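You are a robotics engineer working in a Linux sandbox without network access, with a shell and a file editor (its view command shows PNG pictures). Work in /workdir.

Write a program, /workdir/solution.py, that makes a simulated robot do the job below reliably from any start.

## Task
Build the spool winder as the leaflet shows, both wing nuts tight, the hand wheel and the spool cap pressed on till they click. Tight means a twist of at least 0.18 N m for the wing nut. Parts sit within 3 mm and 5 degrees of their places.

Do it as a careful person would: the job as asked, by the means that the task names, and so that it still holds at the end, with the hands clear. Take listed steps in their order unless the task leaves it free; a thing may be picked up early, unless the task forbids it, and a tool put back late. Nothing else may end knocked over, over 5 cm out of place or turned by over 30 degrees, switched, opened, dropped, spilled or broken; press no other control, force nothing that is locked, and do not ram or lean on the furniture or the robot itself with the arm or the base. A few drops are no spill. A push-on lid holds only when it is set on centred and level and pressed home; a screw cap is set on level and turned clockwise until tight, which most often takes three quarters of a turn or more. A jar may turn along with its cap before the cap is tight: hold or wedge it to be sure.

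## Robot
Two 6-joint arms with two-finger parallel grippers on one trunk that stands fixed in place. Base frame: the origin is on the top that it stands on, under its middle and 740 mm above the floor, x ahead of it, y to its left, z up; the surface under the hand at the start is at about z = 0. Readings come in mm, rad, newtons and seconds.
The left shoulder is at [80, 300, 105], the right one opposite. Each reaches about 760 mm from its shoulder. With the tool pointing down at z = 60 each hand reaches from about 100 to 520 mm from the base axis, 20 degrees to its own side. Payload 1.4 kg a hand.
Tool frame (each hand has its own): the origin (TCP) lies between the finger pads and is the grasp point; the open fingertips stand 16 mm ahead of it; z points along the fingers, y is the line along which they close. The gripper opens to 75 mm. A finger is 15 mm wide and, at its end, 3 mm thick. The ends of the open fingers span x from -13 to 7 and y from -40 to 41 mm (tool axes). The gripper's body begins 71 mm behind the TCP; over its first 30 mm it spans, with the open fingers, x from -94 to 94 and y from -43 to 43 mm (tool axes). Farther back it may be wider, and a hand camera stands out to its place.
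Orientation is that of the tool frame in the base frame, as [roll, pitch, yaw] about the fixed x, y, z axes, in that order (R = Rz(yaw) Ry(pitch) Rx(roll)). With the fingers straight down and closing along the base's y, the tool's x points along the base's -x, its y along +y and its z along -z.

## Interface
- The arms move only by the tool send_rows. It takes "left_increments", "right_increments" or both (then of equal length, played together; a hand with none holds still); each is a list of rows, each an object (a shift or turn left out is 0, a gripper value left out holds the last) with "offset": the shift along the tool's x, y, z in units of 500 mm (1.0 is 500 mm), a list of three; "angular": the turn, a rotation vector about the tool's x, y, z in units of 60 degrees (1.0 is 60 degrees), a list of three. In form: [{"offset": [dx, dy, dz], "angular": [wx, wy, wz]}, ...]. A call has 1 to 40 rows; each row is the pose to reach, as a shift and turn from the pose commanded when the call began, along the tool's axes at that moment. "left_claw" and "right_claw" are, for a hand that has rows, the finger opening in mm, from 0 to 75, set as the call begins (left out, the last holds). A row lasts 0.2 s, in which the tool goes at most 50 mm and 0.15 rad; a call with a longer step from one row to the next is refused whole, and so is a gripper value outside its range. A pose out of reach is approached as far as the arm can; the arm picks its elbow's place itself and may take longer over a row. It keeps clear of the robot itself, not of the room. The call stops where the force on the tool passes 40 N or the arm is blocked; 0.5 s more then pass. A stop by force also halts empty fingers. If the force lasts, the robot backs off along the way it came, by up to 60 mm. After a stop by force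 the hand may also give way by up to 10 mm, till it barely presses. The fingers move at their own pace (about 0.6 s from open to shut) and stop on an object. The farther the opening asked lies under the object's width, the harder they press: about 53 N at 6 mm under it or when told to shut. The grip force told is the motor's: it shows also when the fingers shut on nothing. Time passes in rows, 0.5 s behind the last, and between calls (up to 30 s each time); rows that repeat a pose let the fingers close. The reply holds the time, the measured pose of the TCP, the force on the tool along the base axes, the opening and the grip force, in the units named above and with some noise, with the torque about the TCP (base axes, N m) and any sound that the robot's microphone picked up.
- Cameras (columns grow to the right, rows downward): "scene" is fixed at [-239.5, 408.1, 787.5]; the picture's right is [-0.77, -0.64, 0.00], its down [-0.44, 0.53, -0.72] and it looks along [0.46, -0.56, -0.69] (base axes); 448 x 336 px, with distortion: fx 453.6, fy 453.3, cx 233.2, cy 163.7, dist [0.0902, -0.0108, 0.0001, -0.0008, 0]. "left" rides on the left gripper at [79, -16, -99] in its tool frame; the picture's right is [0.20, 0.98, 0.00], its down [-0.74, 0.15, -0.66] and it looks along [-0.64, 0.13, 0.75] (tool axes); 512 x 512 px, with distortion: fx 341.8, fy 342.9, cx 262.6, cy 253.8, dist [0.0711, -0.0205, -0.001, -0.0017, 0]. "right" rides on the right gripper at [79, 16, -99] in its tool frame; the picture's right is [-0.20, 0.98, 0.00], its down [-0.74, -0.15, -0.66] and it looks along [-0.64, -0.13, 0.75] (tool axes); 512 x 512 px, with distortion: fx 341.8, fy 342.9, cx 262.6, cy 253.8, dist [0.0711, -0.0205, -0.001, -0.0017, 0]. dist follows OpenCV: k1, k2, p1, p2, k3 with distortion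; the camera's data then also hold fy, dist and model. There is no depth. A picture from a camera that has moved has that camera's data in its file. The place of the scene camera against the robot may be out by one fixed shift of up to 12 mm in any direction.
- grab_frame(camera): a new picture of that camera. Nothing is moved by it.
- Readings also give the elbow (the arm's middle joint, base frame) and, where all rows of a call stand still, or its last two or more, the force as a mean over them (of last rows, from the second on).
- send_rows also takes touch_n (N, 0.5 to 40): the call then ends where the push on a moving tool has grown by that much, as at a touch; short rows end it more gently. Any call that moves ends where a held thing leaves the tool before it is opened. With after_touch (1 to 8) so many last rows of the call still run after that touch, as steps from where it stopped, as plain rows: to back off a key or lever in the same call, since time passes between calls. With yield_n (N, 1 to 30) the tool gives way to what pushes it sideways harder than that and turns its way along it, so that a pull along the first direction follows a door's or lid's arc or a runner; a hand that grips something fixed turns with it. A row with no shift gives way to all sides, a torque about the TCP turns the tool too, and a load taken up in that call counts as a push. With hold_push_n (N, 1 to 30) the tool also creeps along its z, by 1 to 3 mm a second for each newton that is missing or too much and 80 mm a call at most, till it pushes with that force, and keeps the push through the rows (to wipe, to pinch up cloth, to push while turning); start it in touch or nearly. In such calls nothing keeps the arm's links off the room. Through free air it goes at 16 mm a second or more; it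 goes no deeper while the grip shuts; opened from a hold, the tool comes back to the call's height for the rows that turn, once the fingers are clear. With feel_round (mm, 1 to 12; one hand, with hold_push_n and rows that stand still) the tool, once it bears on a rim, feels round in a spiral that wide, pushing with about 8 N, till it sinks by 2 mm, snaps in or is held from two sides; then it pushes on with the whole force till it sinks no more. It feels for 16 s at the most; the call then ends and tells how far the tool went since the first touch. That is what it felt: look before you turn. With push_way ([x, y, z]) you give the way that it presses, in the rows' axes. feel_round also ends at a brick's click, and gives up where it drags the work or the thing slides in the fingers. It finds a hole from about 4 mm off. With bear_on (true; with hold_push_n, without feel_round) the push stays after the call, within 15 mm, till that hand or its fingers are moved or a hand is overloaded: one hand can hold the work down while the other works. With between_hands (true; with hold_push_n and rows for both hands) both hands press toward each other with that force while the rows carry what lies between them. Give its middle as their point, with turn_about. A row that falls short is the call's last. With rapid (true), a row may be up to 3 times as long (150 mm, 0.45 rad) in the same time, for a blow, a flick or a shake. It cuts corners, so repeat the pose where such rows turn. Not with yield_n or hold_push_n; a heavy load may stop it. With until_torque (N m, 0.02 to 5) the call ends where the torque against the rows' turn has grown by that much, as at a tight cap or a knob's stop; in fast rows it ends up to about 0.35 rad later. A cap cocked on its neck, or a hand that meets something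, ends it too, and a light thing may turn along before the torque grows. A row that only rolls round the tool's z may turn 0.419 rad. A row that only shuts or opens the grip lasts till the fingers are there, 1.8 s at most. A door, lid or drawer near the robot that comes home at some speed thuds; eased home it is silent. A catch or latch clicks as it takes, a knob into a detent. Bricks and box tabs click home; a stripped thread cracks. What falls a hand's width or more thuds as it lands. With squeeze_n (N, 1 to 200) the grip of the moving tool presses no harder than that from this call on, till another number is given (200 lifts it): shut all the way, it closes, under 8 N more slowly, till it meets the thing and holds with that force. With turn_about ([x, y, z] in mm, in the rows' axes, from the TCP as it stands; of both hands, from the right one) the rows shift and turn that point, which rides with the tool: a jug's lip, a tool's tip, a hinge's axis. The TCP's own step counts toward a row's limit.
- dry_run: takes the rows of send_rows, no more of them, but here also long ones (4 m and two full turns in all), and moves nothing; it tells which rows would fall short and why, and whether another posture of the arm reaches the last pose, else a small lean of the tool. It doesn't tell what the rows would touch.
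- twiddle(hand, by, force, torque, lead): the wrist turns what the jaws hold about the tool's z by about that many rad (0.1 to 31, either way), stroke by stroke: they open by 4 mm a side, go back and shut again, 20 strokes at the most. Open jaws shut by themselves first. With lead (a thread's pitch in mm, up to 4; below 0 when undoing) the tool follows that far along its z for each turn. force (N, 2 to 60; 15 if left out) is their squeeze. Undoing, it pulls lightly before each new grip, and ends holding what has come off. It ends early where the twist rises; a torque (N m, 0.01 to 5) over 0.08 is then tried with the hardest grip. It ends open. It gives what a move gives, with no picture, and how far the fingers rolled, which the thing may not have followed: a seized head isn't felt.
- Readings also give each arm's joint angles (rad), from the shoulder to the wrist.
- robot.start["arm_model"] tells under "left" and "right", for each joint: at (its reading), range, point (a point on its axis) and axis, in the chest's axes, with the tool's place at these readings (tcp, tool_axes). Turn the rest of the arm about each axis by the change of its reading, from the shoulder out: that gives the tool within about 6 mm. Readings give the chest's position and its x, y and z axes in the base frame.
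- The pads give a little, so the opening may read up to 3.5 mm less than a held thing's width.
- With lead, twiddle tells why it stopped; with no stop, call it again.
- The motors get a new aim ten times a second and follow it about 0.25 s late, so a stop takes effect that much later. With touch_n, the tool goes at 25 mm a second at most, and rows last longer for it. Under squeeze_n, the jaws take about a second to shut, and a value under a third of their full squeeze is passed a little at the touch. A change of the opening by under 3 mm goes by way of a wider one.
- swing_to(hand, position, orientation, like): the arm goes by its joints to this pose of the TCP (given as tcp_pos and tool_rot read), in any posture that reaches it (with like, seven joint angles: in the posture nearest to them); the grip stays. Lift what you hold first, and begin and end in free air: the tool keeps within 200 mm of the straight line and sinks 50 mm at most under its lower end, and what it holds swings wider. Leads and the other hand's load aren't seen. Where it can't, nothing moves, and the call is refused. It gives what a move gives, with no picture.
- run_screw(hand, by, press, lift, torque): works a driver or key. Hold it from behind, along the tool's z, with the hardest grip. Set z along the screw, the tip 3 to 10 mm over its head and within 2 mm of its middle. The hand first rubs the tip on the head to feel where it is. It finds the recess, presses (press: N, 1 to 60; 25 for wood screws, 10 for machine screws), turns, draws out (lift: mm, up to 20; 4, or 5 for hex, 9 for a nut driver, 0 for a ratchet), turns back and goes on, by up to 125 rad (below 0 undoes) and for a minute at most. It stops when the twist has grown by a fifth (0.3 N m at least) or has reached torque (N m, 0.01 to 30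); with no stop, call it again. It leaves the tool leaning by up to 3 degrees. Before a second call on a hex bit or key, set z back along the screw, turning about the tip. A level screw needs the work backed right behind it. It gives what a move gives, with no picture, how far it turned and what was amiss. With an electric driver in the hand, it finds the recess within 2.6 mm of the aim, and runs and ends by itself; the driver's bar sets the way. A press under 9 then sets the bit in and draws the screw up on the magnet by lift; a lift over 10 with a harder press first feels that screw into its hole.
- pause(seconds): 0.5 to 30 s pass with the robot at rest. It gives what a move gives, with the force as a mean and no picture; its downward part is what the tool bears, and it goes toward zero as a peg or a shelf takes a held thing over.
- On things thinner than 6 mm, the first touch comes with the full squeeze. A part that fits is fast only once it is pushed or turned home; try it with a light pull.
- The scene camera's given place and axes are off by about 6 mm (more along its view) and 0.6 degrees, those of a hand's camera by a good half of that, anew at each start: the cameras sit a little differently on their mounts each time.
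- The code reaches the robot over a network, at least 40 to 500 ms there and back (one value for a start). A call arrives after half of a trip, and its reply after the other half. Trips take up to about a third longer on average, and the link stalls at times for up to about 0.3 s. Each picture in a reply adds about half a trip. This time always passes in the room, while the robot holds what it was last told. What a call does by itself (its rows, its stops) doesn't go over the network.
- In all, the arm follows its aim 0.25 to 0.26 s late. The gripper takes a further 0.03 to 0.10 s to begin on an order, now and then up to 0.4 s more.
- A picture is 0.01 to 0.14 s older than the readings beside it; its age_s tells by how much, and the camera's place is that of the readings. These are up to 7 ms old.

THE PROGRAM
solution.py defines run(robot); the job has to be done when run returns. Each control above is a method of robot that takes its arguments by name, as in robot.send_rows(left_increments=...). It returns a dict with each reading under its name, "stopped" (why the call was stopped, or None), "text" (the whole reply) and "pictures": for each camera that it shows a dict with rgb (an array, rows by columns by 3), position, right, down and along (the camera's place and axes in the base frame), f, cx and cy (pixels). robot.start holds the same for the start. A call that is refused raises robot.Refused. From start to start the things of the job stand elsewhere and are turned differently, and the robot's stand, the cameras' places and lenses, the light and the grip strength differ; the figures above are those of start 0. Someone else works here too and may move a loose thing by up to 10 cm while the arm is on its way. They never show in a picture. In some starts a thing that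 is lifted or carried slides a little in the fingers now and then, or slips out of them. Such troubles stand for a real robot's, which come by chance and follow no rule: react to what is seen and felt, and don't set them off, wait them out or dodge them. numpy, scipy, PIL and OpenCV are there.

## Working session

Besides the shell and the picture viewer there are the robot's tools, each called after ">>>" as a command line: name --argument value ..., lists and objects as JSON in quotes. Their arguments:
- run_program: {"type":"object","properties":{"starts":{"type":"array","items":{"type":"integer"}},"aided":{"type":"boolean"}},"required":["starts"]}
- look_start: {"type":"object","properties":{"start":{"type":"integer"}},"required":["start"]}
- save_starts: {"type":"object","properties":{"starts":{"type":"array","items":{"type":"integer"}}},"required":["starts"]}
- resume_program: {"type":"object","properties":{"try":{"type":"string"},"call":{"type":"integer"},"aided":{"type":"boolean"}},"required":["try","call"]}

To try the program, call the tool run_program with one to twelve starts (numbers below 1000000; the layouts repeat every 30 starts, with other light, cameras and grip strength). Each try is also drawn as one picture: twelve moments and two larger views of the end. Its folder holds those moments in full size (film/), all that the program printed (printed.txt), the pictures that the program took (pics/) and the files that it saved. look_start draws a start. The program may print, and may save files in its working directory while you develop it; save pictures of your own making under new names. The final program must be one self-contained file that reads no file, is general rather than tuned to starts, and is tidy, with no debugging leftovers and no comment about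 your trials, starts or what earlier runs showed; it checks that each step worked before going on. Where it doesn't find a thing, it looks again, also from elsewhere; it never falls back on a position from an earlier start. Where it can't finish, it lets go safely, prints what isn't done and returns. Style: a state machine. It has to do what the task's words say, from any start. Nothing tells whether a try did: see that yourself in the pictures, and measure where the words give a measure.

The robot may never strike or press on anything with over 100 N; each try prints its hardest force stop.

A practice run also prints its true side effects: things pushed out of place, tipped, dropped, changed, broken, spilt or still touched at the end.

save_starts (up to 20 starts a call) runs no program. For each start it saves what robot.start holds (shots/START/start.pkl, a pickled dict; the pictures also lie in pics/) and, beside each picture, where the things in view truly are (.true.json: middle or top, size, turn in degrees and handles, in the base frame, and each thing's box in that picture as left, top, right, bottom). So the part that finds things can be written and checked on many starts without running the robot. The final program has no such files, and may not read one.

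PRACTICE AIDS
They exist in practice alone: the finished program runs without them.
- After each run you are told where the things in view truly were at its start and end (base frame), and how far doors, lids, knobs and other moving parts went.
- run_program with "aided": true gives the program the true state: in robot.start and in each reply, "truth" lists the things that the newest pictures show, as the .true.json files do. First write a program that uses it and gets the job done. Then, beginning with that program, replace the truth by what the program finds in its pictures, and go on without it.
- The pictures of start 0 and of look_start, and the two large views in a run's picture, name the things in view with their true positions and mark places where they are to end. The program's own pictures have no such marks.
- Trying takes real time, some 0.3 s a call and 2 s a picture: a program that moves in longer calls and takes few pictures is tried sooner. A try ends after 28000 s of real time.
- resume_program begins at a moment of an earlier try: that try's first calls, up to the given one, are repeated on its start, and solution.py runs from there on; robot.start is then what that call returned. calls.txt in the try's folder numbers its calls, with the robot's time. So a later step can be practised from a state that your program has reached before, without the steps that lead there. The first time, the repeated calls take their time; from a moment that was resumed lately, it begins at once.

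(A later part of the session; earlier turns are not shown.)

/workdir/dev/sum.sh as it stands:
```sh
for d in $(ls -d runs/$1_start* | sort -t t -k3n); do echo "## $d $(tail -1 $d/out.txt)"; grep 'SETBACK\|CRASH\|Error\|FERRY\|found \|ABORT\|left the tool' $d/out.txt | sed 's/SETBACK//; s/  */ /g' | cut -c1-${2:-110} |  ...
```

>>> run_program --starts '[54,55,56,57,58,59,44,46,48,51,52,37]' --aided true

```text
start 54: the program ran to its end; ended at 1541 s after 792 calls; force stops 0; side effects: none; picture: runs/033_start54/film.png
truly, at the start (base frame, mm): winder base middle [332.0, -5.0, 23.0], turned -92.0 degrees; crank gear middle [204.0, 22.0, 18.0], turned -119.0 degrees; small idler gear middle [387.0, 346.0, 8.0], turned -174.0 degrees; large idler gear middle [355.0, 257.0, 8.0], turned -128.0 degrees; spindle gear middle [213.0, 219.0, 33.0], turned 33.0 degrees; winder pillar middle [297.0, 165.0, 8.0], turned -106.0 degrees; winder pillar middle [247.0, 275.0, 8.0], turned -55.0 degrees; winder bridge middle [450.0, 0.0, 4.0], turned -100.0 degrees; spool collar middle [310.0, -244.0, 4.0], turned -4.0 degrees; empty sample spool middle [442.0, -331.0, 13.0], turned 117.0 degrees; guide post middle [340.0, -334.0, 32.0], turned -36.0 degrees; guide roller middle [356.0, -184.0, 7.0], turned -157.0 degrees; wing nut middle [382.0, 161.0, 8.0], turned 128.0 degrees; hand wheel middle [212.0, -347.0, 21.0], turned -171.0 degrees; spool cap middle [401.0, -214.0, 7.0], turned -177.0 degrees; fluted nut middle [400.0, 390.0, 6.0], turned -90.0 degrees
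truly, at the end (base frame, mm): winder base middle [327.0, 1.0, 23.0], turned -97.0 degrees; steel axle middle [346.0, 14.0, 21.0], turned -61.0 degrees; steel axle middle [342.0, -20.0, 21.0], turned -41.0 degrees; crank gear middle [352.0, 54.0, 32.0], turned -93.0 degrees; small idler gear middle [346.0, 14.0, 22.0], turned 86.0 degrees; large idler gear middle [342.0, -19.0, 22.0], turned 163.0 degrees; spindle gear middle [338.0, -53.0, 47.0], turned -19.0 degrees; winder pillar middle [357.0, 98.0, 22.0], turned -134.0 degrees; winder pillar middle [333.0, -101.0, 22.0], turned -135.0 degrees; winder bridge middle [345.0, -1.0, 34.0], turned -97.0 degrees; spool collar middle [338.0, -53.0, 42.0], turned 49.0 degrees; empty sample spool middle [338.0, -53.0, 59.0], turned 155.0 degrees; guide roller middle [289.0, 5.0, 58.0], turned -119.0 degrees; wing nut middle [332.0, -101.0, 46.0], turned 53.0 degrees; wing nut middle [357.0, 98.0, 46.0], turned 58.0 degrees; hand wheel middle [352.0, 54.0, 61.0], turned 176.0 degrees
work_down: the axle does not go down
work_down: the axle does not go down
start_thread: the wing nut is beside its stud
The winder is built.
left 0

start 55: the program ran to its end; ended at 2854 s after 1344 calls; force stops 0; side effects: none; picture: runs/033_start55/film.png
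truly, at the start (base frame, mm): winder base middle [271.0, -187.0, 23.0], turned -93.0 degrees; steel axle middle [203.0, -340.0, 21.0], turned -91.0 degrees; steel axle middle [202.0, -372.0, 21.0], turned -91.0 degrees; steel axle middle [202.0, -404.0, 21.0], turned -91.0 degrees; crank gear middle [116.0, -152.0, 18.0], turned -16.0 degrees; small idler gear middle [213.0, -32.0, 8.0], turned -179.0 degrees; large idler gear middle [290.0, 27.0, 8.0], turned 12.0 degrees; spindle gear middle [224.0, 42.0, 33.0], turned -64.0 degrees; winder pillar middle [157.0, -59.0, 8.0], turned -107.0 degrees; winder pillar middle [387.0, 35.0, 8.0], turned -12.0 degrees; winder bridge middle [383.0, -205.0, 4.0], turned -92.0 degrees; spool collar middle [395.0, -362.0, 4.0], turned -146.0 degrees; empty sample spool middle [280.0, -471.0, 13.0], turned -102.0 degrees; guide post middle [406.0, -472.0, 32.0], turned -107.0 degrees; guide roller middle [133.0, -229.0, 7.0], turned -33.0 degrees; wing nut middle [109.0, -74.0, 8.0], turned -126.0 degrees
truly, at the end (base frame, mm): winder base middle [356.0, -201.0, 23.0], turned -144.0 degrees; crank gear middle [412.0, -183.0, 32.0], turned -84.0 degrees; small idler gear middle [379.0, -206.0, 22.0], turned 141.0 degrees; large idler gear middle [352.0, -227.0, 22.0], turned -43.0 degrees; spindle gear middle [324.0, -246.0, 47.0], turned -151.0 degrees; winder bridge middle [366.0, -216.0, 34.0], turned -144.0 degrees; empty sample spool middle [325.0, -246.0, 59.0], turned -51.0 degrees; guide post middle [406.0, -472.0, 32.0], turned -107.0 degrees; guide roller middle [133.0, -229.0, 7.0], turned -33.0 degrees; wing nut middle [448.0, -158.0, 46.0], turned -166.0 degrees; wing nut middle [285.0, -274.0, 46.0],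 turned -131.0 degrees; hand wheel middle [412.0, -183.0, 61.0], turned -175.0 degrees; spool cap middle [2.0, -418.0, 7.0], turned -111.0 degrees; axle holder middle [199.0, -407.0, 7.0], turned -90.0 degrees; hex spacer middle [90.0, -635.0, 5.0], turned -39.0 degrees; axis driver middle [210.0, 650.0, 11.0], turned -82.0 degrees
work_down: the axle does not go down
verify: the base is not where it was
search: the spool cap is nowhere to be seen
search: the spool cap is nowhere to be seen
search: the spool cap is nowhere to be seen
search: the spool cap is nowhere to be seen
Not done: spool cap, guide post, guide roller
left 3

start 56: the program ran to its end; ended at 1467 s after 768 calls; force stops 0; side effects: wd wheel is still touched; picture: runs/033_start56/film.png
truly, at the start (base frame, mm): winder base middle [211.0, -334.0, 23.0], turned -91.0 degrees; crank gear middle [277.0, -132.0, 18.0], turned 19.0 degrees; small idler gear middle [411.0, -61.0, 8.0], turned 174.0 degrees; large idler gear middle [348.0, -433.0, 8.0], turned -10.0 degrees; spindle gear middle [333.0, -295.0, 33.0], turned 32.0 degrees; winder pillar middle [313.0, 19.0, 8.0], turned -115.0 degrees; winder pillar middle [309.0, -66.0, 8.0], turned 164.0 degrees; winder bridge middle [458.0, -351.0, 4.0], turned -97.0 degrees; spool collar middle [530.0, -642.0, 4.0], turned -48.0 degrees; empty sample spool middle [356.0, -601.0, 13.0], turned 11.0 degrees; guide post middle [395.0, -349.0, 32.0], turned 35.0 degrees; guide roller middle [191.0, -480.0, 7.0], turned 175.0 degrees; wing nut middle [166.0, -29.0, 8.0], turned -38.0 degrees; wing nut middle [399.0, -200.0, 8.0], turned 100.0 degrees; hand wheel middle [97.0, -467.0, 21.0], turned 36.0 degrees; spool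 cap middle [429.0, -528.0, 7.0], turned -46.0 degrees
truly, at the end (base frame, mm): winder base middle [210.0, -334.0, 23.0], turned -91.0 degrees; crank gear middle [229.0, -278.0, 32.0], turned -39.0 degrees; large idler gear middle [227.0, -352.0, 22.0], turned -57.0 degrees; spindle gear middle [226.0, -386.0, 47.0], turned -1.0 degrees; winder bridge middle [228.0, -334.0, 34.0], turned -91.0 degrees; spool collar middle [226.0, -386.0, 42.0], turned -89.0 degrees; empty sample spool middle [356.0, -601.0, 13.0], turned 11.0 degrees; guide post middle [395.0, -349.0, 32.0], turned 35.0 degrees; guide roller middle [191.0, -480.0, 7.0], turned 175.0 degrees; wing nut middle [230.0, -234.0, 46.0], turned -146.0 degrees; wing nut middle [226.0, -434.0, 46.0], turned -32.0 degrees; hand wheel middle [93.0, -461.0, 121.0], turned 35.0 degrees; spool cap middle [429.0, -528.0, 7.0], turned -46.0 degrees; axle holder middle [253.0, -573.0, 7.0], turned -92.0 degrees; control board middle [363.0, 350.0, 31.0], turned -90.0 degrees; board fan middle [410.0, 510.0, 5.0], turned -80.0 degrees
approach: the wing nut is not where it was
reach_back: the hand would meet the robot's own body
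reach_back: the hand would meet the robot's own body
straddle: row 31 goes too far
pick: the fingers missed the wing nut
approach: the wing nut is not where it was
  return _methods._mean(a, axis=axis, dtype=dtype,
  ret = ret.dtype.type(ret / rcount)
carry: the hand would meet the robot's own body
carry: the hand would meet the robot's own body
carry: the hand would meet the robot's own body
carry: the hand would meet the robot's own body
carry: the hand would meet the robot's own body
carry: the hand would meet the robot's own body
carry: the hand would meet the robot's own body
carry: the hand would meet the robot's own body
carry: the hand would meet the robot's own body
left 5

start 57: the program ran to its end; ended at 1571 s after 752 calls; force stops 0; side effects: none; picture: runs/033_start57/film.png
truly, at the start (base frame, mm): winder base middle [317.0, -17.0, 23.0], turned -89.0 degrees; steel axle middle [189.0, -86.0, 21.0], turned -82.0 degrees; steel axle middle [193.0, -118.0, 21.0], turned -82.0 degrees; steel axle middle [198.0, -150.0, 21.0], turned -82.0 degrees; steel axle middle [203.0, -181.0, 21.0], turned -82.0 degrees; crank gear middle [142.0, 187.0, 18.0], turned -80.0 degrees; small idler gear middle [385.0, 198.0, 8.0], turned 18.0 degrees; large idler gear middle [233.0, 173.0, 8.0], turned 123.0 degrees; spindle gear middle [161.0, -4.0, 33.0], turned 172.0 degrees; winder pillar middle [379.0, 140.0, 8.0], turned -40.0 degrees; winder pillar middle [338.0, 351.0, 8.0], turned -179.0 degrees; winder bridge middle [426.0, -9.0, 4.0], turned -88.0 degrees; spool collar middle [311.0, -264.0, 4.0], turned 25.0 degrees; empty sample spool middle [423.0, -224.0, 13.0], turned 178.0 degrees; guide post middle [143.0, -216.0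, 32.0], turned 174.0 degrees; guide roller middle [287.0, -332.0, 7.0], turned -165.0 degrees
truly, at the end (base frame, mm): winder base middle [314.0, -13.0, 23.0], turned -92.0 degrees; steel axle middle [332.0, 3.0, 21.0], turned -89.0 degrees; crank gear middle [333.0, 43.0, 32.0], turned -94.0 degrees; small idler gear middle [332.0, 3.0, 22.0], turned -50.0 degrees; large idler gear middle [332.0, -31.0, 22.0], turned 108.0 degrees; spindle gear middle [330.0, -65.0, 47.0], turned 147.0 degrees; winder pillar middle [335.0, 87.0, 22.0], turned -68.0 degrees; winder bridge middle [332.0, -13.0, 34.0], turned -92.0 degrees; spool collar middle [330.0, -65.0, 42.0], turned 84.0 degrees; empty sample spool middle [330.0, -65.0, 59.0], turned -153.0 degrees; guide post middle [276.0, -11.0, 36.0], turned -148.0 degrees; guide roller middle [276.0, -11.0, 58.0], turned -92.0 degrees; wing nut middle [335.0, 87.0, 46.0], turned -31.0 degrees; wing nut middle [329.0, -113.0, 46.0], turned 118.0 degrees; hand wheel middle [333.0, 43.0, 61.0], turned 174.0 degrees; spool cap middle [330.0, -65.0, 79.0], turned 59.0 degrees
The winder is built.
left 0

start 58: the program ran to its end; ended at 1612 s after 834 calls; force stops 0; side effects: none; picture: runs/033_start58/film.png
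truly, at the start (base frame, mm): winder base middle [328.0, -32.0, 23.0], turned -93.0 degrees; crank gear middle [170.0, -73.0, 18.0], turned 64.0 degrees; large idler gear middle [417.0, 208.0, 8.0], turned 60.0 degrees; spindle gear middle [171.0, 99.0, 33.0], turned -49.0 degrees; winder pillar middle [163.0, 281.0, 8.0], turned 34.0 degrees; winder pillar middle [105.0, 26.0, 8.0], turned -114.0 degrees; winder bridge middle [446.0, -3.0, 4.0], turned -97.0 degrees; spool collar middle [596.0, -340.0, 4.0], turned 25.0 degrees; empty sample spool middle [137.0, -196.0, 13.0], turned 24.0 degrees; guide post middle [457.0, -287.0, 32.0], turned -117.0 degrees; guide roller middle [318.0, -245.0, 7.0], turned -94.0 degrees; wing nut middle [234.0, 72.0, 8.0], turned -118.0 degrees; hand wheel middle [385.0, -236.0, 21.0], turned 163.0 degrees; spool cap middle [338.0, -307.0, 7.0], turned 70.0 degrees; fluted nut middle [400.0, 390.0, 6.0], turned -90.0 degrees; fluted nut middle [335.0, 400.0, 6.0], turned -90.0 degrees
truly, at the end (base frame, mm): winder base middle [318.0, -24.0, 23.0], turned -101.0 degrees; steel axle middle [338.0, -12.0, 21.0], turned -87.0 degrees; steel axle middle [332.0, -45.0, 21.0], turned -60.0 degrees; crank gear middle [346.0, 27.0, 32.0], turned 85.0 degrees; small idler gear middle [338.0, -12.0, 22.0], turned -50.0 degrees; large idler gear middle [332.0, -45.0, 22.0], turned 19.0 degrees; spindle gear middle [326.0, -79.0, 47.0], turned -81.0 degrees; winder pillar middle [316.0, -126.0, 22.0], turned -111.0 degrees; winder pillar middle [355.0, 70.0, 22.0], turned -109.0 degrees; winder bridge middle [335.0, -28.0, 34.0], turned -101.0 degrees; spool collar middle [326.0, -79.0, 42.0], turned 88.0 degrees; empty sample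 spool middle [326.0, -78.0, 59.0], turned 43.0 degrees; wing nut middle [354.0, 70.0, 46.0], turned 43.0 degrees; wing nut middle [316.0, -126.0, 46.0], turned 48.0 degrees; hand wheel middle [346.0, 27.0, 61.0], turned 173.0 degrees; spool cap middle [326.0, -79.0, 79.0], turned 103.0 degrees
The winder is built.
left 0

start 59: the program ran to its end; ended at 1433 s after 754 calls; force stops 0; side effects: none; picture: runs/033_start59/film.png
truly, at the start (base frame, mm): winder base middle [343.0, -118.0, 23.0], turned -92.0 degrees; steel axle middle [254.0, -280.0, 21.0], turned -85.0 degrees; steel axle middle [256.0, -312.0, 21.0], turned -85.0 degrees; steel axle middle [259.0, -344.0, 21.0], turned -85.0 degrees; steel axle middle [262.0, -376.0, 21.0], turned -85.0 degrees; crank gear middle [406.0, 61.0, 18.0], turned 138.0 degrees; small idler gear middle [198.0, -97.0, 8.0], turned 154.0 degrees; large idler gear middle [183.0, 183.0, 8.0], turned -115.0 degrees; spindle gear middle [242.0, 20.0, 33.0], turned 155.0 degrees; winder pillar middle [221.0, -37.0, 8.0], turned 169.0 degrees; winder pillar middle [113.0, -8.0, 8.0], turned -155.0 degrees; winder bridge middle [443.0, -120.0, 4.0], turned -90.0 degrees; spool collar middle [324.0, -421.0, 4.0], turned 79.0 degrees; empty sample spool middle [200.0, -200.0, 13.0], turned 106.0 degrees; guide post middle [392.0, -378.0, 32.0], turned -147.0 degrees; guide roller middle [157.0, -403.0, 7.0], turned -160.0 degrees
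truly, at the end (base frame, mm): winder base middle [343.0, -118.0, 23.0], turned -92.0 degrees; steel axle middle [353.0, -129.0, 18.0], turned -38.0 degrees; steel axle middle [360.0, -137.0, 21.0], turned -93.0 degrees; steel axle middle [361.0, -103.0, 21.0], turned -33.0 degrees; steel axle middle [363.0, -62.0, 21.0], turned -32.0 degrees; small idler gear middle [198.0, -97.0, 8.0], turned 154.0 degrees; winder pillar middle [221.0, -37.0, 8.0], turned 169.0 degrees; winder pillar middle [113.0, -8.0, 8.0], turned -155.0 degrees; winder bridge middle [443.0, -120.0, 4.0], turned -90.0 degrees; spool collar middle [324.0, -421.0, 4.0], turned 79.0 degrees; empty sample spool middle [200.0, -200.0, 13.0], turned 106.0 degrees; guide post middle [392.0, -378.0, 32.0], turned -147.0 degrees; guide roller middle [157.0, -403.0, 7.0], turned -160.0 degrees; hand wheel middle [379.0, -299.0, 21.0], turned -45.0 degrees; spool cap middle [121.0, -237.0, 7.0], turned 64.0 degrees; hex spacer middle [140.0, -585.0, 5.0], turned -39.0 degrees
carry: stopped in row 16 (right hand): the held thing left the tool; the commanded pose is now the measured one
verify: the fingers missed the axle
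verify: the axle is not on its seat
verify: the axle is not on its seat
approach: the axle is not where it was
choose: there is no way to take the axle to its seat
choose: there is no way to take the axle to its seat
  return _methods._mean(a, axis=axis, dtype=dtype,
  ret = ret.dtype.type(ret / rcount)
search: the axle is nowhere to be seen
choose: there is no way to take the axle to its seat
choose: there is no way to take the axle to its seat
search: the axle is nowhere to be seen
choose: there is no way to take the axle to its seat
choose: there is no way to take the axle to its seat
search: the axle is nowhere to be seen
left 16

start 44: the program ran to its end; ended at 1660 s after 822 calls; force stops 0; side effects: none; picture: runs/033_start44/film.png
truly, at the start (base frame, mm): winder base middle [327.0, -320.0, 23.0], turned -90.0 degrees; crank gear middle [349.0, -123.0, 18.0], turned -84.0 degrees; small idler gear middle [424.0, -157.0, 8.0], turned -48.0 degrees; spindle gear middle [174.0, 47.0, 33.0], turned 83.0 degrees; winder bridge middle [457.0, -322.0, 4.0], turned -98.0 degrees; spool collar middle [440.0, -498.0, 4.0], turned -40.0 degrees; empty sample spool middle [201.0, -338.0, 13.0], turned 81.0 degrees; guide post middle [93.0, -456.0, 32.0], turned 5.0 degrees; guide roller middle [139.0, -426.0, 7.0], turned -53.0 degrees; wing nut middle [240.0, -47.0, 8.0], turned 159.0 degrees; hand wheel middle [333.0, -592.0, 21.0], turned -78.0 degrees; spool cap middle [455.0, -555.0, 7.0], turned 77.0 degrees; control board middle [363.0, 350.0, 31.0], turned -90.0 degrees; fan bracket middle [395.0, 185.0, 7.0], turned -2.0 degrees; spool winder leaflet middle [606.0, -320.0, 133.0], turned -90.0 degrees; control board leaflet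 middle [606.0, 350.0, 133.0], turned -90.0 degrees
truly, at the end (base frame, mm): winder base middle [325.0, -320.0, 23.0], turned -91.0 degrees; crank gear middle [344.0, -264.0, 32.0], turned -114.0 degrees; small idler gear middle [343.0, -304.0, 22.0], turned -137.0 degrees; large idler gear middle [343.0, -338.0, 22.0], turned -50.0 degrees; spindle gear middle [342.0, -372.0, 47.0], turned -9.0 degrees; winder pillar middle [345.0, -220.0, 22.0], turned -69.0 degrees; winder bridge middle [343.0, -320.0, 34.0], turned -91.0 degrees; empty sample spool middle [342.0, -372.0, 59.0], turned 111.0 degrees; wing nut middle [345.0, -220.0, 46.0], turned 43.0 degrees; hand wheel middle [344.0, -264.0, 61.0], turned -24.0 degrees; axle holder middle [247.0, -580.0, 7.0], turned -80.0 degrees; board fan middle [410.0, 510.0, 5.0], turned -80.0 degrees; control board middle [363.0, 350.0, 31.0], turned -90.0 degrees; hex spacer middle [140.0, -785.0, 5.0], turned -39.0 degrees; parts holder middle [255.0, 135.0, 7.0], turned -90.0 degrees; terminal block middle [255.0, 127.0, 17.0], turned -90.0 degrees
work_down: the axle does not go down
work_down: the axle does not go down
work_down: the axle does not go down
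approach: the wing nut is not where it was
work_down: the guide post does not go down
work_down: the guide post does not go down
The winder is built.
left 0

start 46: the program ran to its end; ended at 1487 s after 809 calls; force stops 0; side effects: none; picture: runs/033_start46/film.png
truly, at the start (base frame, mm): winder base middle [333.0, -228.0, 23.0], turned -96.0 degrees; steel axle middle [285.0, -479.0, 21.0], turned -85.0 degrees; crank gear middle [301.0, -40.0, 18.0], turned -60.0 degrees; small idler gear middle [196.0, -52.0, 8.0], turned 172.0 degrees; large idler gear middle [188.0, -229.0, 8.0], turned 139.0 degrees; spindle gear middle [281.0, 105.0, 33.0], turned 114.0 degrees; winder pillar middle [447.0, -363.0, 8.0], turned 179.0 degrees; winder pillar middle [174.0, -131.0, 8.0], turned 103.0 degrees; winder bridge middle [433.0, -217.0, 4.0], turned -90.0 degrees; spool collar middle [80.0, -486.0, 4.0], turned -1.0 degrees; empty sample spool middle [426.0, -529.0, 13.0], turned 107.0 degrees; guide post middle [230.0, -330.0, 32.0], turned -104.0 degrees; guide roller middle [547.0, -488.0, 7.0], turned -101.0 degrees; wing nut middle [126.0, 50.0, 8.0], turned -142.0 degrees; wing nut middle [421.0, 19.0, 8.0], turned -9.0 degrees; hand wheel middle [429.0, -432.0, 21.0], turned -117.0 degrees
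truly, at the end (base frame, mm): winder base middle [329.0, -229.0, 23.0], turned -96.0 degrees; crank gear middle [353.0, -175.0, 32.0], turned -82.0 degrees; large idler gear middle [345.0, -249.0, 22.0], turned -165.0 degrees; winder bridge middle [347.0, -231.0, 34.0], turned -96.0 degrees; empty sample spool middle [342.0, -283.0, 59.0], turned 146.0 degrees; guide post middle [291.0, -225.0, 36.0], turned -39.0 degrees; guide roller middle [291.0, -225.0, 58.0], turned -60.0 degrees; wing nut middle [357.0, -131.0, 46.0], turned 50.0 degrees; hand wheel middle [353.0, -175.0, 61.0], turned -82.0 degrees; spool cap middle [342.0, -283.0, 79.0], turned -55.0 degrees; axle holder middle [281.0, -447.0, 7.0], turned -84.0 degrees; hex spacer middle [140.0, -685.0, 5.0], turned -39.0 degrees; extruder driver middle [255.0, 655.0, 11.0], turned 82.0 degrees; extruder driver middle [325.0, 600.0, 11.0], turned -70.0 degrees; control board middle [363.0, 450.0, 31.0], turned -90.0 degrees; axis driver middle [265.0, 710.0, 11.0], turned -104.0 degrees
start_thread: the wing nut is beside its stud
work_down: the guide roller does not go down
work_down: the guide roller does not go down
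work_down: the guide roller does not go down
The winder is built.
left 0

start 48: the program ran to its end; ended at 1525 s after 829 calls; force stops 0; side effects: none; picture: runs/033_start48/film.png
truly, at the start (base frame, mm): winder base middle [261.0, 35.0, 23.0], turned 9.0 degrees; crank gear middle [355.0, 170.0, 18.0], turned -105.0 degrees; spindle gear middle [407.0, 319.0, 33.0], turned -152.0 degrees; winder pillar middle [182.0, 263.0, 8.0], turned 30.0 degrees; winder pillar middle [307.0, 230.0, 8.0], turned 15.0 degrees; winder bridge middle [427.0, -54.0, 4.0], turned -89.0 degrees; spool collar middle [116.0, -112.0, 4.0], turned -67.0 degrees; empty sample spool middle [240.0, -99.0, 13.0], turned 14.0 degrees; guide post middle [372.0, -279.0, 32.0], turned 21.0 degrees; guide roller middle [147.0, -214.0, 7.0], turned -108.0 degrees; wing nut middle [228.0, 261.0, 8.0], turned -177.0 degrees; wing nut middle [292.0, 272.0, 8.0], turned -145.0 degrees; hand wheel middle [325.0, -98.0, 21.0], turned -178.0 degrees; spool cap middle [359.0, -348.0, 7.0], turned 14.0 degrees; fluted nut middle [400.0, 390.0, 6.0], turned -90.0 degrees; fluted nut middle [335.0, 400.0, 6.0], turned -90.0 degrees
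truly, at the end (base frame, mm): winder base middle [257.0, 41.0, 23.0], turned 6.0 degrees; steel axle middle [240.0, 57.0, 21.0], turned -73.0 degrees; steel axle middle [273.0, 60.0, 21.0], turned -51.0 degrees; crank gear middle [200.0, 53.0, 32.0], turned -142.0 degrees; large idler gear middle [273.0, 60.0, 22.0], turned -41.0 degrees; spindle gear middle [307.0, 64.0, 47.0], turned 159.0 degrees; winder bridge middle [256.0, 58.0, 34.0], turned 5.0 degrees; empty sample spool middle [307.0, 64.0, 59.0], turned 36.0 degrees; guide post middle [261.0, 3.0, 36.0], turned 72.0 degrees; wing nut middle [355.0, 68.0, 46.0], turned 72.0 degrees; wing nut middle [156.0, 49.0, 46.0], turned 134.0 degrees; hand wheel middle [200.0, 53.0, 61.0], turned -144.0 degrees; hex spacer middle [140.0, -485.0, 5.0], turned -39.0 degrees; round spacer middle [115.0, -540.0, 5.0], turned -73.0 degrees; hex spacer middle [135.0, -595.0, 5.0], turned -56.0 degrees; hot end middle [206.0, -608.0, 11.0], turned -20.0 degrees
start_thread: the wing nut is beside its stud
start_thread: the wing nut is beside its stud
start_thread: the wing nut is beside its stud
start_thread: the wing nut is beside its stud
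start_thread: the wing nut is beside its stud
The winder is built.
left 0

start 51: the program ran to its end; ended at 1473 s after 741 calls; force stops 0; side effects: none; picture: runs/033_start51/film.png
truly, at the start (base frame, mm): winder base middle [303.0, -1.0, 23.0], turned -91.0 degrees; steel axle middle [268.0, -211.0, 21.0], turned -94.0 degrees; steel axle middle [266.0, -243.0, 21.0], turned -94.0 degrees; steel axle middle [263.0, -275.0, 21.0], turned -94.0 degrees; steel axle middle [261.0, -307.0, 21.0], turned -94.0 degrees; crank gear middle [189.0, 240.0, 18.0], turned 19.0 degrees; small idler gear middle [478.0, 77.0, 8.0], turned 6.0 degrees; large idler gear middle [356.0, 209.0, 8.0], turned -171.0 degrees; spindle gear middle [262.0, 177.0, 33.0], turned -167.0 degrees; winder pillar middle [463.0, -195.0, 8.0], turned 63.0 degrees; winder pillar middle [408.0, -112.0, 8.0], turned -166.0 degrees; winder bridge middle [165.0, -9.0, 4.0], turned -73.0 degrees; spool collar middle [418.0, -22.0, 4.0], turned 100.0 degrees; empty sample spool middle [515.0, -305.0, 13.0], turned 90.0 degrees; guide post middle [410.0, -182.0, 32.0], turned 38.0 degrees; guide roller middle [161.0, -259.0, 7.0], turned -165.0 degrees
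truly, at the end (base frame, mm): winder base middle [302.0, 1.0, 23.0], turned -91.0 degrees; steel axle middle [319.0, -17.0, 21.0], turned -73.0 degrees; steel axle middle [320.0, 17.0, 21.0], turned -58.0 degrees; crank gear middle [321.0, 57.0, 32.0], turned -36.0 degrees; small idler gear middle [320.0, 17.0, 22.0], turned -2.0 degrees; large idler gear middle [319.0, -18.0, 22.0], turned 141.0 degrees; spindle gear middle [318.0, -52.0, 47.0], turned 158.0 degrees; winder pillar middle [322.0, 100.0, 22.0], turned 107.0 degrees; winder bridge middle [320.0, 0.0, 34.0], turned -91.0 degrees; spool collar middle [318.0, -52.0, 42.0], turned 128.0 degrees; empty sample spool middle [318.0, -52.0, 59.0], turned 133.0 degrees; guide post middle [264.0, 2.0, 36.0], turned 82.0 degrees; guide roller middle [263.0, 2.0, 58.0], turned -166.0 degrees; wing nut middle [317.0, -99.0, 46.0], turned -59.0 degrees; wing nut middle [322.0, 101.0, 46.0], turned -28.0 degrees; hand wheel middle [321.0, 57.0, 61.0], turned -124.0 degrees
work_down: the axle does not go down
The winder is built.
left 0

start 52: the program ran to its end; ended at 1348 s after 744 calls; force stops 0; side effects: none; picture: runs/033_start52/film.png
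truly, at the start (base frame, mm): winder base middle [339.0, -290.0, 23.0], turned -89.0 degrees; steel axle middle [249.0, -515.0, 21.0], turned -97.0 degrees; steel axle middle [245.0, -546.0, 21.0], turned -97.0 degrees; steel axle middle [242.0, -578.0, 21.0], turned -97.0 degrees; steel axle middle [238.0, -610.0, 21.0], turned -97.0 degrees; crank gear middle [333.0, -117.0, 18.0], turned 61.0 degrees; small idler gear middle [228.0, -230.0, 8.0], turned 107.0 degrees; large idler gear middle [162.0, -331.0, 8.0], turned -79.0 degrees; spindle gear middle [324.0, 54.0, 33.0], turned 84.0 degrees; winder pillar middle [449.0, -152.0, 8.0], turned 7.0 degrees; winder pillar middle [318.0, -482.0, 8.0], turned -80.0 degrees; winder bridge middle [149.0, -515.0, 4.0], turned 70.0 degrees; spool collar middle [432.0, -473.0, 4.0], turned 37.0 degrees; empty sample spool middle [571.0, -611.0, 13.0], turned 156.0 degrees; guide post middle [479.0, -603.0, 32.0], turned 100.0 degrees; guide roller middle [421.0, -648.0, 7.0], turned 49.0 degrees
truly, at the end (base frame, mm): winder base middle [336.0, -291.0, 23.0], turned -91.0 degrees; crank gear middle [354.0, -235.0, 32.0], turned 47.0 degrees; large idler gear middle [353.0, -309.0, 22.0], turned -92.0 degrees; winder bridge middle [353.0, -291.0, 34.0], turned -91.0 degrees; empty sample spool middle [353.0, -343.0, 59.0], turned 171.0 degrees; guide post middle [297.0, -291.0, 36.0], turned 128.0 degrees; guide roller middle [297.0, -291.0, 58.0], turned 93.0 degrees; wing nut middle [355.0, -191.0, 46.0], turned 33.0 degrees; hand wheel middle [354.0, -235.0, 61.0], turned -131.0 degrees; spool cap middle [353.0, -343.0, 79.0], turned 138.0 degrees; axis driver middle [260.0, 500.0, 11.0], turned -82.0 degrees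; axle holder middle [241.0, -578.0, 7.0], turned -96.0 degrees; axis driver middle [265.0, 610.0, 11.0], turned -104.0 degrees; extruder driver middle [325.0, 500.0, 11.0], turned -70.0 degrees; axis driver middle [320.0, 555.0, 11.0], turned -90.0 degrees; control board middle [363.0, 350.0, 31.0], turned -90.0 degrees
pick: the fingers came down on something
The winder is built.
left 0

start 37: the program ran to its end; ended at 1712 s after 1003 calls; force stops 0; side effects: none; picture: runs/033_start37/film.png
truly, at the start (base frame, mm): winder base middle [174.0, -122.0, 23.0], turned -170.0 degrees; steel axle middle [354.0, -246.0, 21.0], turned -95.0 degrees; steel axle middle [351.0, -278.0, 21.0], turned -95.0 degrees; steel axle middle [348.0, -309.0, 21.0], turned -95.0 degrees; steel axle middle [345.0, -341.0, 21.0], turned -95.0 degrees; crank gear middle [100.0, 17.0, 18.0], turned -17.0 degrees; small idler gear middle [172.0, 155.0, 8.0], turned 122.0 degrees; large idler gear middle [209.0, 3.0, 8.0], turned -121.0 degrees; spindle gear middle [255.0, 126.0, 33.0], turned -30.0 degrees; winder pillar middle [422.0, -132.0, 8.0], turned -32.0 degrees; winder pillar middle [354.0, 123.0, 8.0], turned 75.0 degrees; winder bridge middle [360.0, -65.0, 4.0], turned 91.0 degrees; spool collar middle [516.0, -442.0, 4.0], turned -87.0 degrees; empty sample spool middle [429.0, -429.0, 13.0], turned 173.0 degrees; guide post middle [212.0, -281.0, 32.0], turned 47.0 degrees; guide roller middle [293.0, -282.0, 7.0], turned -172.0 degrees
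truly, at the end (base frame, mm): winder base middle [174.0, -123.0, 23.0], turned -169.0 degrees; steel axle middle [194.0, -138.0, 21.0], turned -45.0 degrees; crank gear middle [233.0, -131.0, 32.0], turned -81.0 degrees; small idler gear middle [194.0, -138.0, 22.0], turned 112.0 degrees; large idler gear middle [160.0, -145.0, 22.0], turned -137.0 degrees; winder bridge middle [178.0, -141.0, 34.0], turned -169.0 degrees; spool collar middle [127.0, -151.0, 42.0], turned -46.0 degrees; empty sample spool middle [127.0, -151.0, 59.0], turned -131.0 degrees; guide post middle [167.0, -86.0, 36.0], turned 133.0 degrees; guide roller middle [167.0, -86.0, 58.0], turned -116.0 degrees; wing nut middle [276.0, -122.0, 46.0], turned -59.0 degrees; wing nut middle [80.0, -160.0, 46.0], turned 131.0 degrees; hand wheel middle [233.0, -131.0, 61.0], turned 98.0 degrees; spool cap middle [127.0, -151.0, 79.0], turned -139.0 degrees; hex spacer middle [140.0, -585.0, 5.0], turned -39.0 degrees; parts holder middle [255.0, 335.0, 7.0], turned -90.0 degrees
approach: the pillar is not where it was
The winder is built.
left 0
```

```bash
cd /workdir; for s in 55 56 59; do echo "#### $s"; grep -n 'SETBACK\|found\|==\|hit\|!!' runs/033_start$s/out.txt | sed 's/  */ /g' | cut -c1-135 | awk -v s=$s 'BEGIN{n=0}{a[n++]=$0}END{b=(s==59?0:n-32); for(i=(b<0?0:b);i<n&&i<b+32;i++)print a[i]}'; done
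```

```text
#### 55
2: 70 79 == axle right [ 201.18 -436. 4. ] lean 0 cost 0.3 tilt 10 10 turn -105 
20: 93 151 == axle right [ 201.52 -404.06 4. ] lean 0 cost 0.3 tilt 10 10 turn -90 
47: 123 216 == axle right [ 201.71 -372.37 4. ] lean 0 cost 0.4 tilt 10 10 turn -90 
63: 139 251 SETBACK work_down the axle does not go down
78: 155 282 == axle right [ 201.49 -340.95 4. ] lean 0 cost 0.4 tilt 10 10 turn -120 
96: 178 325 == crank gear right [ 115. -151.5 0. ] lean 0 cost 0.0 tilt 10 10 turn 75 
115: 203 370 == small idler right [212.5 -32.5 0. ] lean 0 cost 2.2 tilt 10 10 turn 105 
132: 223 412 == large idler right [289. 26.5 0. ] lean 0 cost 2.1 tilt 10 10 turn 90 
153: 247 462 == spindle gear right [223.5 40.5 0. ] lean 0 cost 0.0 tilt 10 10 turn 45 
177: 275 520 == pillar right [156.5 -59. 0. ] lean 0 cost 1.0 tilt 10 10 turn 90 
195: 296 564 == pillar right [386. 34. 0.] lean 0 cost 1.2 tilt 10 10 turn 45 
215: 319 612 == bridge right [ 383.5 -205. 0. ] lean 0 cost 0.9 tilt 10 10 turn 0 
236: 343 661 == wing nut right [109. -74. 0.] lean 0 cost 0.0 tilt 10 10 turn -165 
327: 475 1006 == wing nut left [389. 223.5 0. ] lean 0 cost 7.0 tilt 10 10 turn 93 FERRY [350. 0.]
333: 488 1042 == wing nut right [350. 0. 0.] lean 0 cost 0.1 tilt 10 10 turn 150 
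433: 681 1484 SETBACK verify the base is not where it was
434: 705 1542 hit base 0 [ 356. -200.21 40.35] 0.61 144
435: 705 1542 found base [ 356. -200.21 0. ] lean 0 moved [ 89.18 -14.82 0.23]
440: 710 1560 == collar right [ 395. -361.5 0. ] lean 0 cost 0.0 tilt 10 10 turn -180 
467: 741 1622 == hand wheel right [ 299. -362.5 0. ] lean 0 cost 0.0 tilt 10 10 turn -30 
477: 756 1657 !! send_rows None ['heard: snap']
483: 761 1665 == spool right [ 280. -471. 0.] lean 0 cost 0.0 tilt 10 10 turn -165 
502: 922 1983 SETBACK search the spool cap is nowhere to be seen
503:1062 2268 SETBACK search the spool cap is nowhere to be seen
504:1202 2551 SETBACK search the spool cap is nowhere to be seen
505:1342 2838 SETBACK search the spool cap is nowhere to be seen
#### 56
211: 357 557 hit wing nut 90 [ 164.53 -282.52 20.87] 0.38 9
212: 357 557 hit wing nut 90 [ 269.15 -256.85 6.87] 0.33 3
213: 357 557 hit wing nut 123 [ 267.65 -256.35 5.56] 0.33 1
214: 357 557 hit wing nut 0 [ 263.65 -223.85 7.75] 0.32 -3
215: 357 557 hit wing nut 123 [ 266.65 -292.85 5.56] 0.3 1
216: 357 557 found wing nut [ 445.17 -234.89 9.78] lean 123 moved [ 45.17 -34.89 9.78]
217: 358 588 == wing nut right [166.5 -28. 0. ] lean 0 cost 0.8 tilt 0 0 turn 165 
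243: 390 643 SETBACK reach_back the hand would meet the robot's own body
251: 405 665 SETBACK reach_back the hand would meet the robot's own body
253: 413 677 SETBACK straddle row 31 goes too far
325: 519 920 == wing nut right [ 445.17 -234.89 9.78] lean 123 cost 27.9 tilt 10 10 turn 91 FERRY [ 400. -243.5]
327: 525 943 SETBACK pick the fingers missed the wing nut
328: 530 951 == wing nut right [ 447.02 -234.69 9.78] lean 123 cost 33.0 tilt 33 33 turn 91 FERRY [ 400. -293.5]
330: 534 970 SETBACK approach the wing nut is not where it was
331: 558 1019 hit wing nut 0 [ 365.67 -195.03 7.75] 0.63 102
332: 558 1019 hit wing nut 123 [ 366.67 -199.03 5.56] 0.45 -3
333: 558 1019 hit wing nut 90 [ 362.67 -189.53 6.87] 0.33 -1
334: 558 1019 found wing nut [ 365.67 -195.03 0. ] lean 0 moved [-81.35 39.65 -9.78]
335: 559 1050 == wing nut right [ 365.67 -195.03 0. ] lean 0 cost 0.2 tilt 10 10 turn -75 
430: 690 1342 == collar right [ 529.5 -641. 0. ] lean 0 cost 7.5 tilt 33 33 turn 106 FERRY [ 450. -450.]
432: 694 1353 == collar right [ 525.4 -638.98 -0. ] lean 0 cost 7.5 tilt 33 33 turn 106 FERRY [ 450. -450.]
438: 706 1381 == collar right [ 450. -450. 0.] lean 0 cost 0.4 tilt 10 10 turn 45 
465: 738 1434 == hand wheel right [ 96.5 -466.5 0. ] lean 0 cost 0.7 tilt 10 10 turn -35 
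468: 749 1453 SETBACK carry the hand would meet the robot's own body
469: 754 1458 SETBACK carry the hand would meet the robot's own body
470: 756 1459 SETBACK carry the hand would meet the robot's own body
471: 758 1460 SETBACK carry the hand would meet the robot's own body
472: 760 1462 SETBACK carry the hand would meet the robot's own body
473: 762 1463 SETBACK carry the hand would meet the robot's own body
474: 764 1464 SETBACK carry the hand would meet the robot's own body
475: 766 1465 SETBACK carry the hand would meet the robot's own body
476: 768 1466 SETBACK carry the hand would meet the robot's own body
#### 59
2: 70 52 == axle right [ 261.92 -375.86 4. ] lean 0 cost 0.3 tilt 10 10 turn -120 
20: 90 116 == axle right [ 258.46 -344.02 4. ] lean 0 cost 0.3 tilt 10 10 turn -120 
36: 109 148 == axle right [ 252.37 -280.27 4. ] lean 0 cost 0.3 tilt 10 10 turn -135 
40: 118 165 !! send_rows stopped in row 16 (right hand): the held thing left the tool; the commanded pose is now the measured one ['sto
41: 118 165 SETBACK carry stopped in row 16 (right hand): the held thing left the tool; the commanded pose is now the measured one
46: 131 184 SETBACK verify the fingers missed the axle
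50: 140 196 SETBACK verify the axle is not on its seat
54: 149 208 SETBACK verify the axle is not on its seat
55: 173 256 hit axle 0 [222.04 -44.25 17. ] 0.48 -1
56: 173 256 hit axle 90 [ 353.52 -129.11 17.9 ] 0.43 9
57: 173 256 hit axle 90 [ 253.04 -266.25 3.9 ] 0.41 -3
58: 173 256 hit axle 90 [ 441.04 -227.25 3.9 ] 0.39 -3
59: 173 256 hit axle 0 [ 356.02 -218.11 31. ] 0.36 -2
60: 173 256 hit axle 90 [443.54 -14.75 3.9 ] 0.31 -3
61: 173 256 hit axle 90 [ 453.04 -215.75 3.9 ] 0.31 -1
62: 173 256 found axle [ 363.75 -115.53 17.9 ] lean 90 moved [ 4.26 20.27 14.1 ]
63: 174 270 == axle right [ 363.75 -115.53 17.9 ] lean 90 cost 3.5 tilt 46 -44 turn 47 FERRY [ 250. -150.]
65: 178 288 SETBACK approach the axle is not where it was
66: 202 335 hit axle 90 [ 352.52 -129.11 17.9 ] 0.51 9
67: 202 335 hit axle 0 [ 431.3 -226.98 17. ] 0.41 -3
68: 202 335 hit axle 0 [ 431.3 -226.48 17. ] 0.41 -3
69: 202 335 hit axle 90 [442.8 -14.48 3.9 ] 0.39 -3
70: 202 335 hit axle 0 [ 344.02 -138.11 31. ] 0.34 1
71: 202 335 found axle [ 362.75 -115.53 17.9 ] lean 90 moved [-1. 0. 0.]
72: 203 349 == axle right [ 254.53 -312.21 4. ] lean 0 cost 5.0 tilt 18 18 turn -180 
91: 227 387 SETBACK choose there is no way to take the axle to its seat
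92: 251 442 hit axle 90 [ 351.94 -128.57 17.9 ] 0.47 7
93: 251 442 hit axle 90 [432.8 -25.48 3.9 ] 0.41 -3
94: 251 442 hit axle 90 [ 444.3 -227.98 3.9 ] 0.34 -3
95: 251 442 hit axle 90 [454.8 -62.48 3.9 ] 0.32 0
96: 251 442 hit axle 0 [ 355.44 -217.57 31. ] 0.31 -1
97: 251 442 found axle [ 362.17 -114.99 17.9 ] lean 90 moved [-0.58 0.54 0. ]
```

```bash
cd /workdir && sed -n 333,440p runs/033_start55/out.txt | grep -v 'on seat\|miss' | sed 's/  */ /g' | cut -c1-230
```

```text
 488 1042 == wing nut right [350. 0. 0.] lean 0 cost 0.1 tilt 10 10 turn 150 
 492 1051 seen wing nut [-0.68 -0.65 0. ] turn 0.0 0.62
 494 1057 closed 12.4 off [-1.06 -0.46 -0.94]
 497 1064 in hand [1.42 0.26 0.03] [ 0. -0.04 0. ] 0.74
 497 1064 TRUE [-200.12 0.79 0.1 ] yaw -22.0 tilt 0 | mine [-1.88 0.66 20.78]
 497 1064 base [ 0.39 0.11 -0.43] yaw 0.06 z -0.30 0.83
 499 1067 base [ 0.29 0.4 -0.37] yaw 0.05 z -0.53 0.8
 501 1071 base [ 0.16 -0.2 -0.22] yaw -0.02 z -0.64 0.84
 503 1075 base [ 0.14 0.18 -0.17] yaw 0.04 z -0.72 0.84
 504 1078 landed -0.97 [-2.6, -0.7, 2.7]
 506 1081 base [-0.44 0.28 -0.39] yaw 0.04 z -1.03 0.82
 506 1081 in hand [-0.74 0.07 0.4 ] [-0. -0.02 -0. ] 0.69
 506 1081 TRUE [-200.12 0.79 0.1 ] yaw -23.0 tilt 0 | mine [-0.44 0.12 6.5 ]
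 506 1081 thread [-0.44 0.12 6.5 ]
 509 1089 base [-0.26 -1.25 0.9 ] yaw 0.15 z -0.25 0.62
 509 1089 in hand [-0.44 0.1 0.73] [ 0. 0.01 -0. ] 0.59
 509 1089 TRUE [-200.12 0.79 0.1 ] yaw -23.0 tilt 0 | mine [0.07 0.86 6.15]
 509 1089 thread [0.07 0.86 6.15]
 511 1093 straddle right 2.9 tilt 10 40 0 length 180
 515 1100 base [ 0.27 -0.39 0.6 ] yaw 0.05 z 0.25 0.76
 517 1104 base [-0.11 0.19 -0.07] yaw -0.04 z 0.10 0.79
 517 1104 TRUE [-200.12 0.79 0.1 ] yaw -23.0 tilt 0 | mine [-0.02 0.03 5.95]
 517 1104 regrip seen 5.95 reckoned 5.74 [-0.02 -1.5 -1.77]
 520 1111 wound [-0.63 0.41 5.14] 0.05
 523 1120 base [-0.63 0.69 -0.31] yaw -0.20 z -0.25 0.82
 523 1120 TRUE [-200.12 0.79 0.1 ] yaw -22.0 tilt 0 | mine [0. 0.03 6.11]
 523 1120 regrip seen 6.11 reckoned 5.63 [-1.43 0.78 -0.48]
 525 1129 wound [2.47 0.87 4.74] 0.09
 528 1138 base [ 0.47 -0.18 -0.02] yaw -0.07 z -0.27 0.81
 528 1138 TRUE [-200.12 0.79 0.1 ] yaw -22.0 tilt 0 | mine [0. 0.03 5.54]
 528 1138 regrip seen 5.54 reckoned 5.13 [-0.5 -0.45 -0.44]
 530 1147 wound [ 1.51 -0.56 4.2 ] 0.07
 533 1157 base [-0.31 -0.4 0.04] yaw -0.19 z -0.26 0.81
 533 1157 TRUE [-200.12 0.79 0.1 ] yaw -23.0 tilt 0 | mine [0.01 0.06 5.11]
 533 1157 regrip seen 5.11 reckoned 4.63 [-0.62 -0.77 -1.85]
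 536 1168 wound [ 1.18 -0.36 2.58] 0.07
 539 1178 base [-0.42 0.57 -0.1 ] yaw 0.03 z -0.37 0.83
 539 1178 TRUE [-200.5 0.03 0.1 ] yaw -22.0 tilt 0 | mine [0. 0.04 4.65]
 539 1178 regrip seen 4.65 reckoned 4.13 [-0.68 1.33 -1.22]
 542 1189 wound [ 1.33 -0.55 3.19] 0.07
 545 1199 base [-0.32 -0.97 0.13] yaw -0.24 z -0.30 0.8
 545 1199 TRUE [-200.5 0.03 0.1 ] yaw -22.0 tilt 0 | mine [0. 0.05 4.12]
 545 1199 regrip seen 4.12 reckoned 3.63 [-1.72 -0.28 -1.05]
 548 1210 wound [ 0.76 -0.65 2.16] 0.07
 551 1220 base [-1.05 0.94 0.12] yaw -0.08 z -0.14 0.8
 551 1220 TRUE [-199.51 0.1 0.1 ] yaw -22.0 tilt 0 | mine [0.01 0.05 3.57]
 551 1220 regrip seen 3.57 reckoned 3.13 [ 0.65 0.61 -1.61]
 554 1231 wound [1.61 0.07 1.21] 0.08
 557 1241 base [-0. 0.15 -0.22] yaw -0.12 z -0.35 0.8
 557 1241 TRUE [-200.5 0.03 0.1 ] yaw -22.0 tilt 0 | mine [0. 0.05 3.12]
 557 1241 regrip seen 3.12 reckoned 2.63 [-0.55 -1.26 -1.13]
 559 1250 wound [ 1.56 -1.05 0.77] 0.05
 562 1259 base [-1.17 -0.41 -0.04] yaw -0.35 z -0.39 0.8
 562 1259 TRUE [-199.57 1.1 0.1 ] yaw -22.0 tilt 0 | mine [-0. 0.04 2.64]
 562 1259 regrip seen 2.64 reckoned 2.13 [-0.99 1.17 -1.14]
 565 1271 wound [ 1.25 -0.09 0.53] 0.04
 568 1280 base [-0.47 0.28 0.11] yaw -0.14 z -0.30 0.81
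 568 1280 TRUE [-199.57 1.1 0.1 ] yaw -22.0 tilt 0 | mine [-0. 0.05 2.08]
 568 1280 regrip seen 2.08 reckoned 1.63 [-1.38 1.48 -0.68]
 571 1292 wound [ 1.23 -0.04 0.05] 0.03
 574 1301 base [-0.38 -0.66 0.01] yaw -0.25 z -0.30 0.79
 574 1301 TRUE [-199.89 -0.64 0.1 ] yaw -22.0 tilt 0 | mine [0.01 0.07 1.5 ]
 574 1301 regrip seen 1.50 reckoned 1.13 [-0.96 -1.65 -1.25]
 577 1313 wound [ 0.38 0.21 -0.02] -0.01
 580 1323 base [0.07 0.29 0.04] yaw 0.03 z -0.23 0.8
 580 1323 TRUE [-199.89 -0.64 0.1 ] yaw -22.0 tilt 0 | mine [0.01 0.07 1.02]
 580 1323 regrip seen 1.02 reckoned 0.63 [-0.67 0.33 -0.83]
 582 1328 wound [ 0.34 0.66 -0.68] 0.06
 598 1350 tighten to -1980 level 0.13 [-0.01 -0.02 -0.02 -0.02 -0.01 -0.01 0. -0.01 0. -0.06 -0.04 -0.04 -0.07 -0.04 0. ]
 602 1361 base [-0.48 -0.2 0.04] yaw -0.17 z -0.18 0.79
 602 1361 TRUE [-199.89 -0.64 0.1 ] yaw -22.0 tilt 0 | mine [0.01 0.09 0.53]
 602 1361 regrip seen 0.53 reckoned 0.13 [-0.2 -0.85 -1.5 ]
 624 1392 tighten to -2160 level 0.00 [-0.03 0.01 0. 0.02 0.07 -0.02 0. 0. 0.03 0. 0.03 0.06 0.06 -0.04 0. 0. 0. 0.04 0.03 0.04]
 628 1404 base [-1.3 0.05 0.08] yaw -0.28 z -0.13 0.81
 628 1404 TRUE [-199.98 0.36 0.1 ] yaw -22.0 tilt 0 | mine [0. 0.05 0.4 ]
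 628 1404 regrip seen 0.40 reckoned 0.00 [-0.6 1.54 -0.76]
 656 1443 tighten to -2340 level 0.00 [0.05 0.06 0.03 0.05 0.07 0.08 0.04 0.06 0.09 0.15 0.08 0.18 0.11 0.1 0.14 0.1 0.14 0.23 0.09 0.14 0.17 0.26 0.05 0.14 0.18]
 660 1455 base [-1.61 -0.06 -0.05] yaw -0.41 z -0.23 0.81
 660 1455 TRUE [-200.07 1.35 0.1 ] yaw -22.0 tilt 0 | mine [0. 0.06 0.35]
 660 1455 regrip seen 0.35 reckoned 0.00 [-1.31 0.32 -1.86]
 677 1478 tighten to -2401 level 0.00 [0.23 0.14 0.24 0.38 0.21 0.21 0.2 0.17 0.13 0.21 0.27 0.28 0.29 0.41]
 681 1484 base [ 3.01 -2.14 0.39] yaw -10.64 z 0.16 0.14
 681 1484 SETBACK verify the base is not where it was
 705 1542 hit base 0 [ 356. -200.21 40.35] 0.61 144
 705 1542 found base [ 356. -200.21 0. ] lean 0 moved [ 89.18 -14.82 0.23]
 710 1560 base [-0.74 -1.5 -0.48] yaw -0.26 z -0.54 0.83
 710 1560 TRUE [-199.7 1.29 0.1 ] yaw -22.0 tilt 0 | mine [-0.03 -0.01 0.26]
 710 1560 VERIFY wing nut 0.26
 710 1560 == collar right [ 395. -361.5 0. ] lean 0 cost 0.0 tilt 10 10 turn -180 
```

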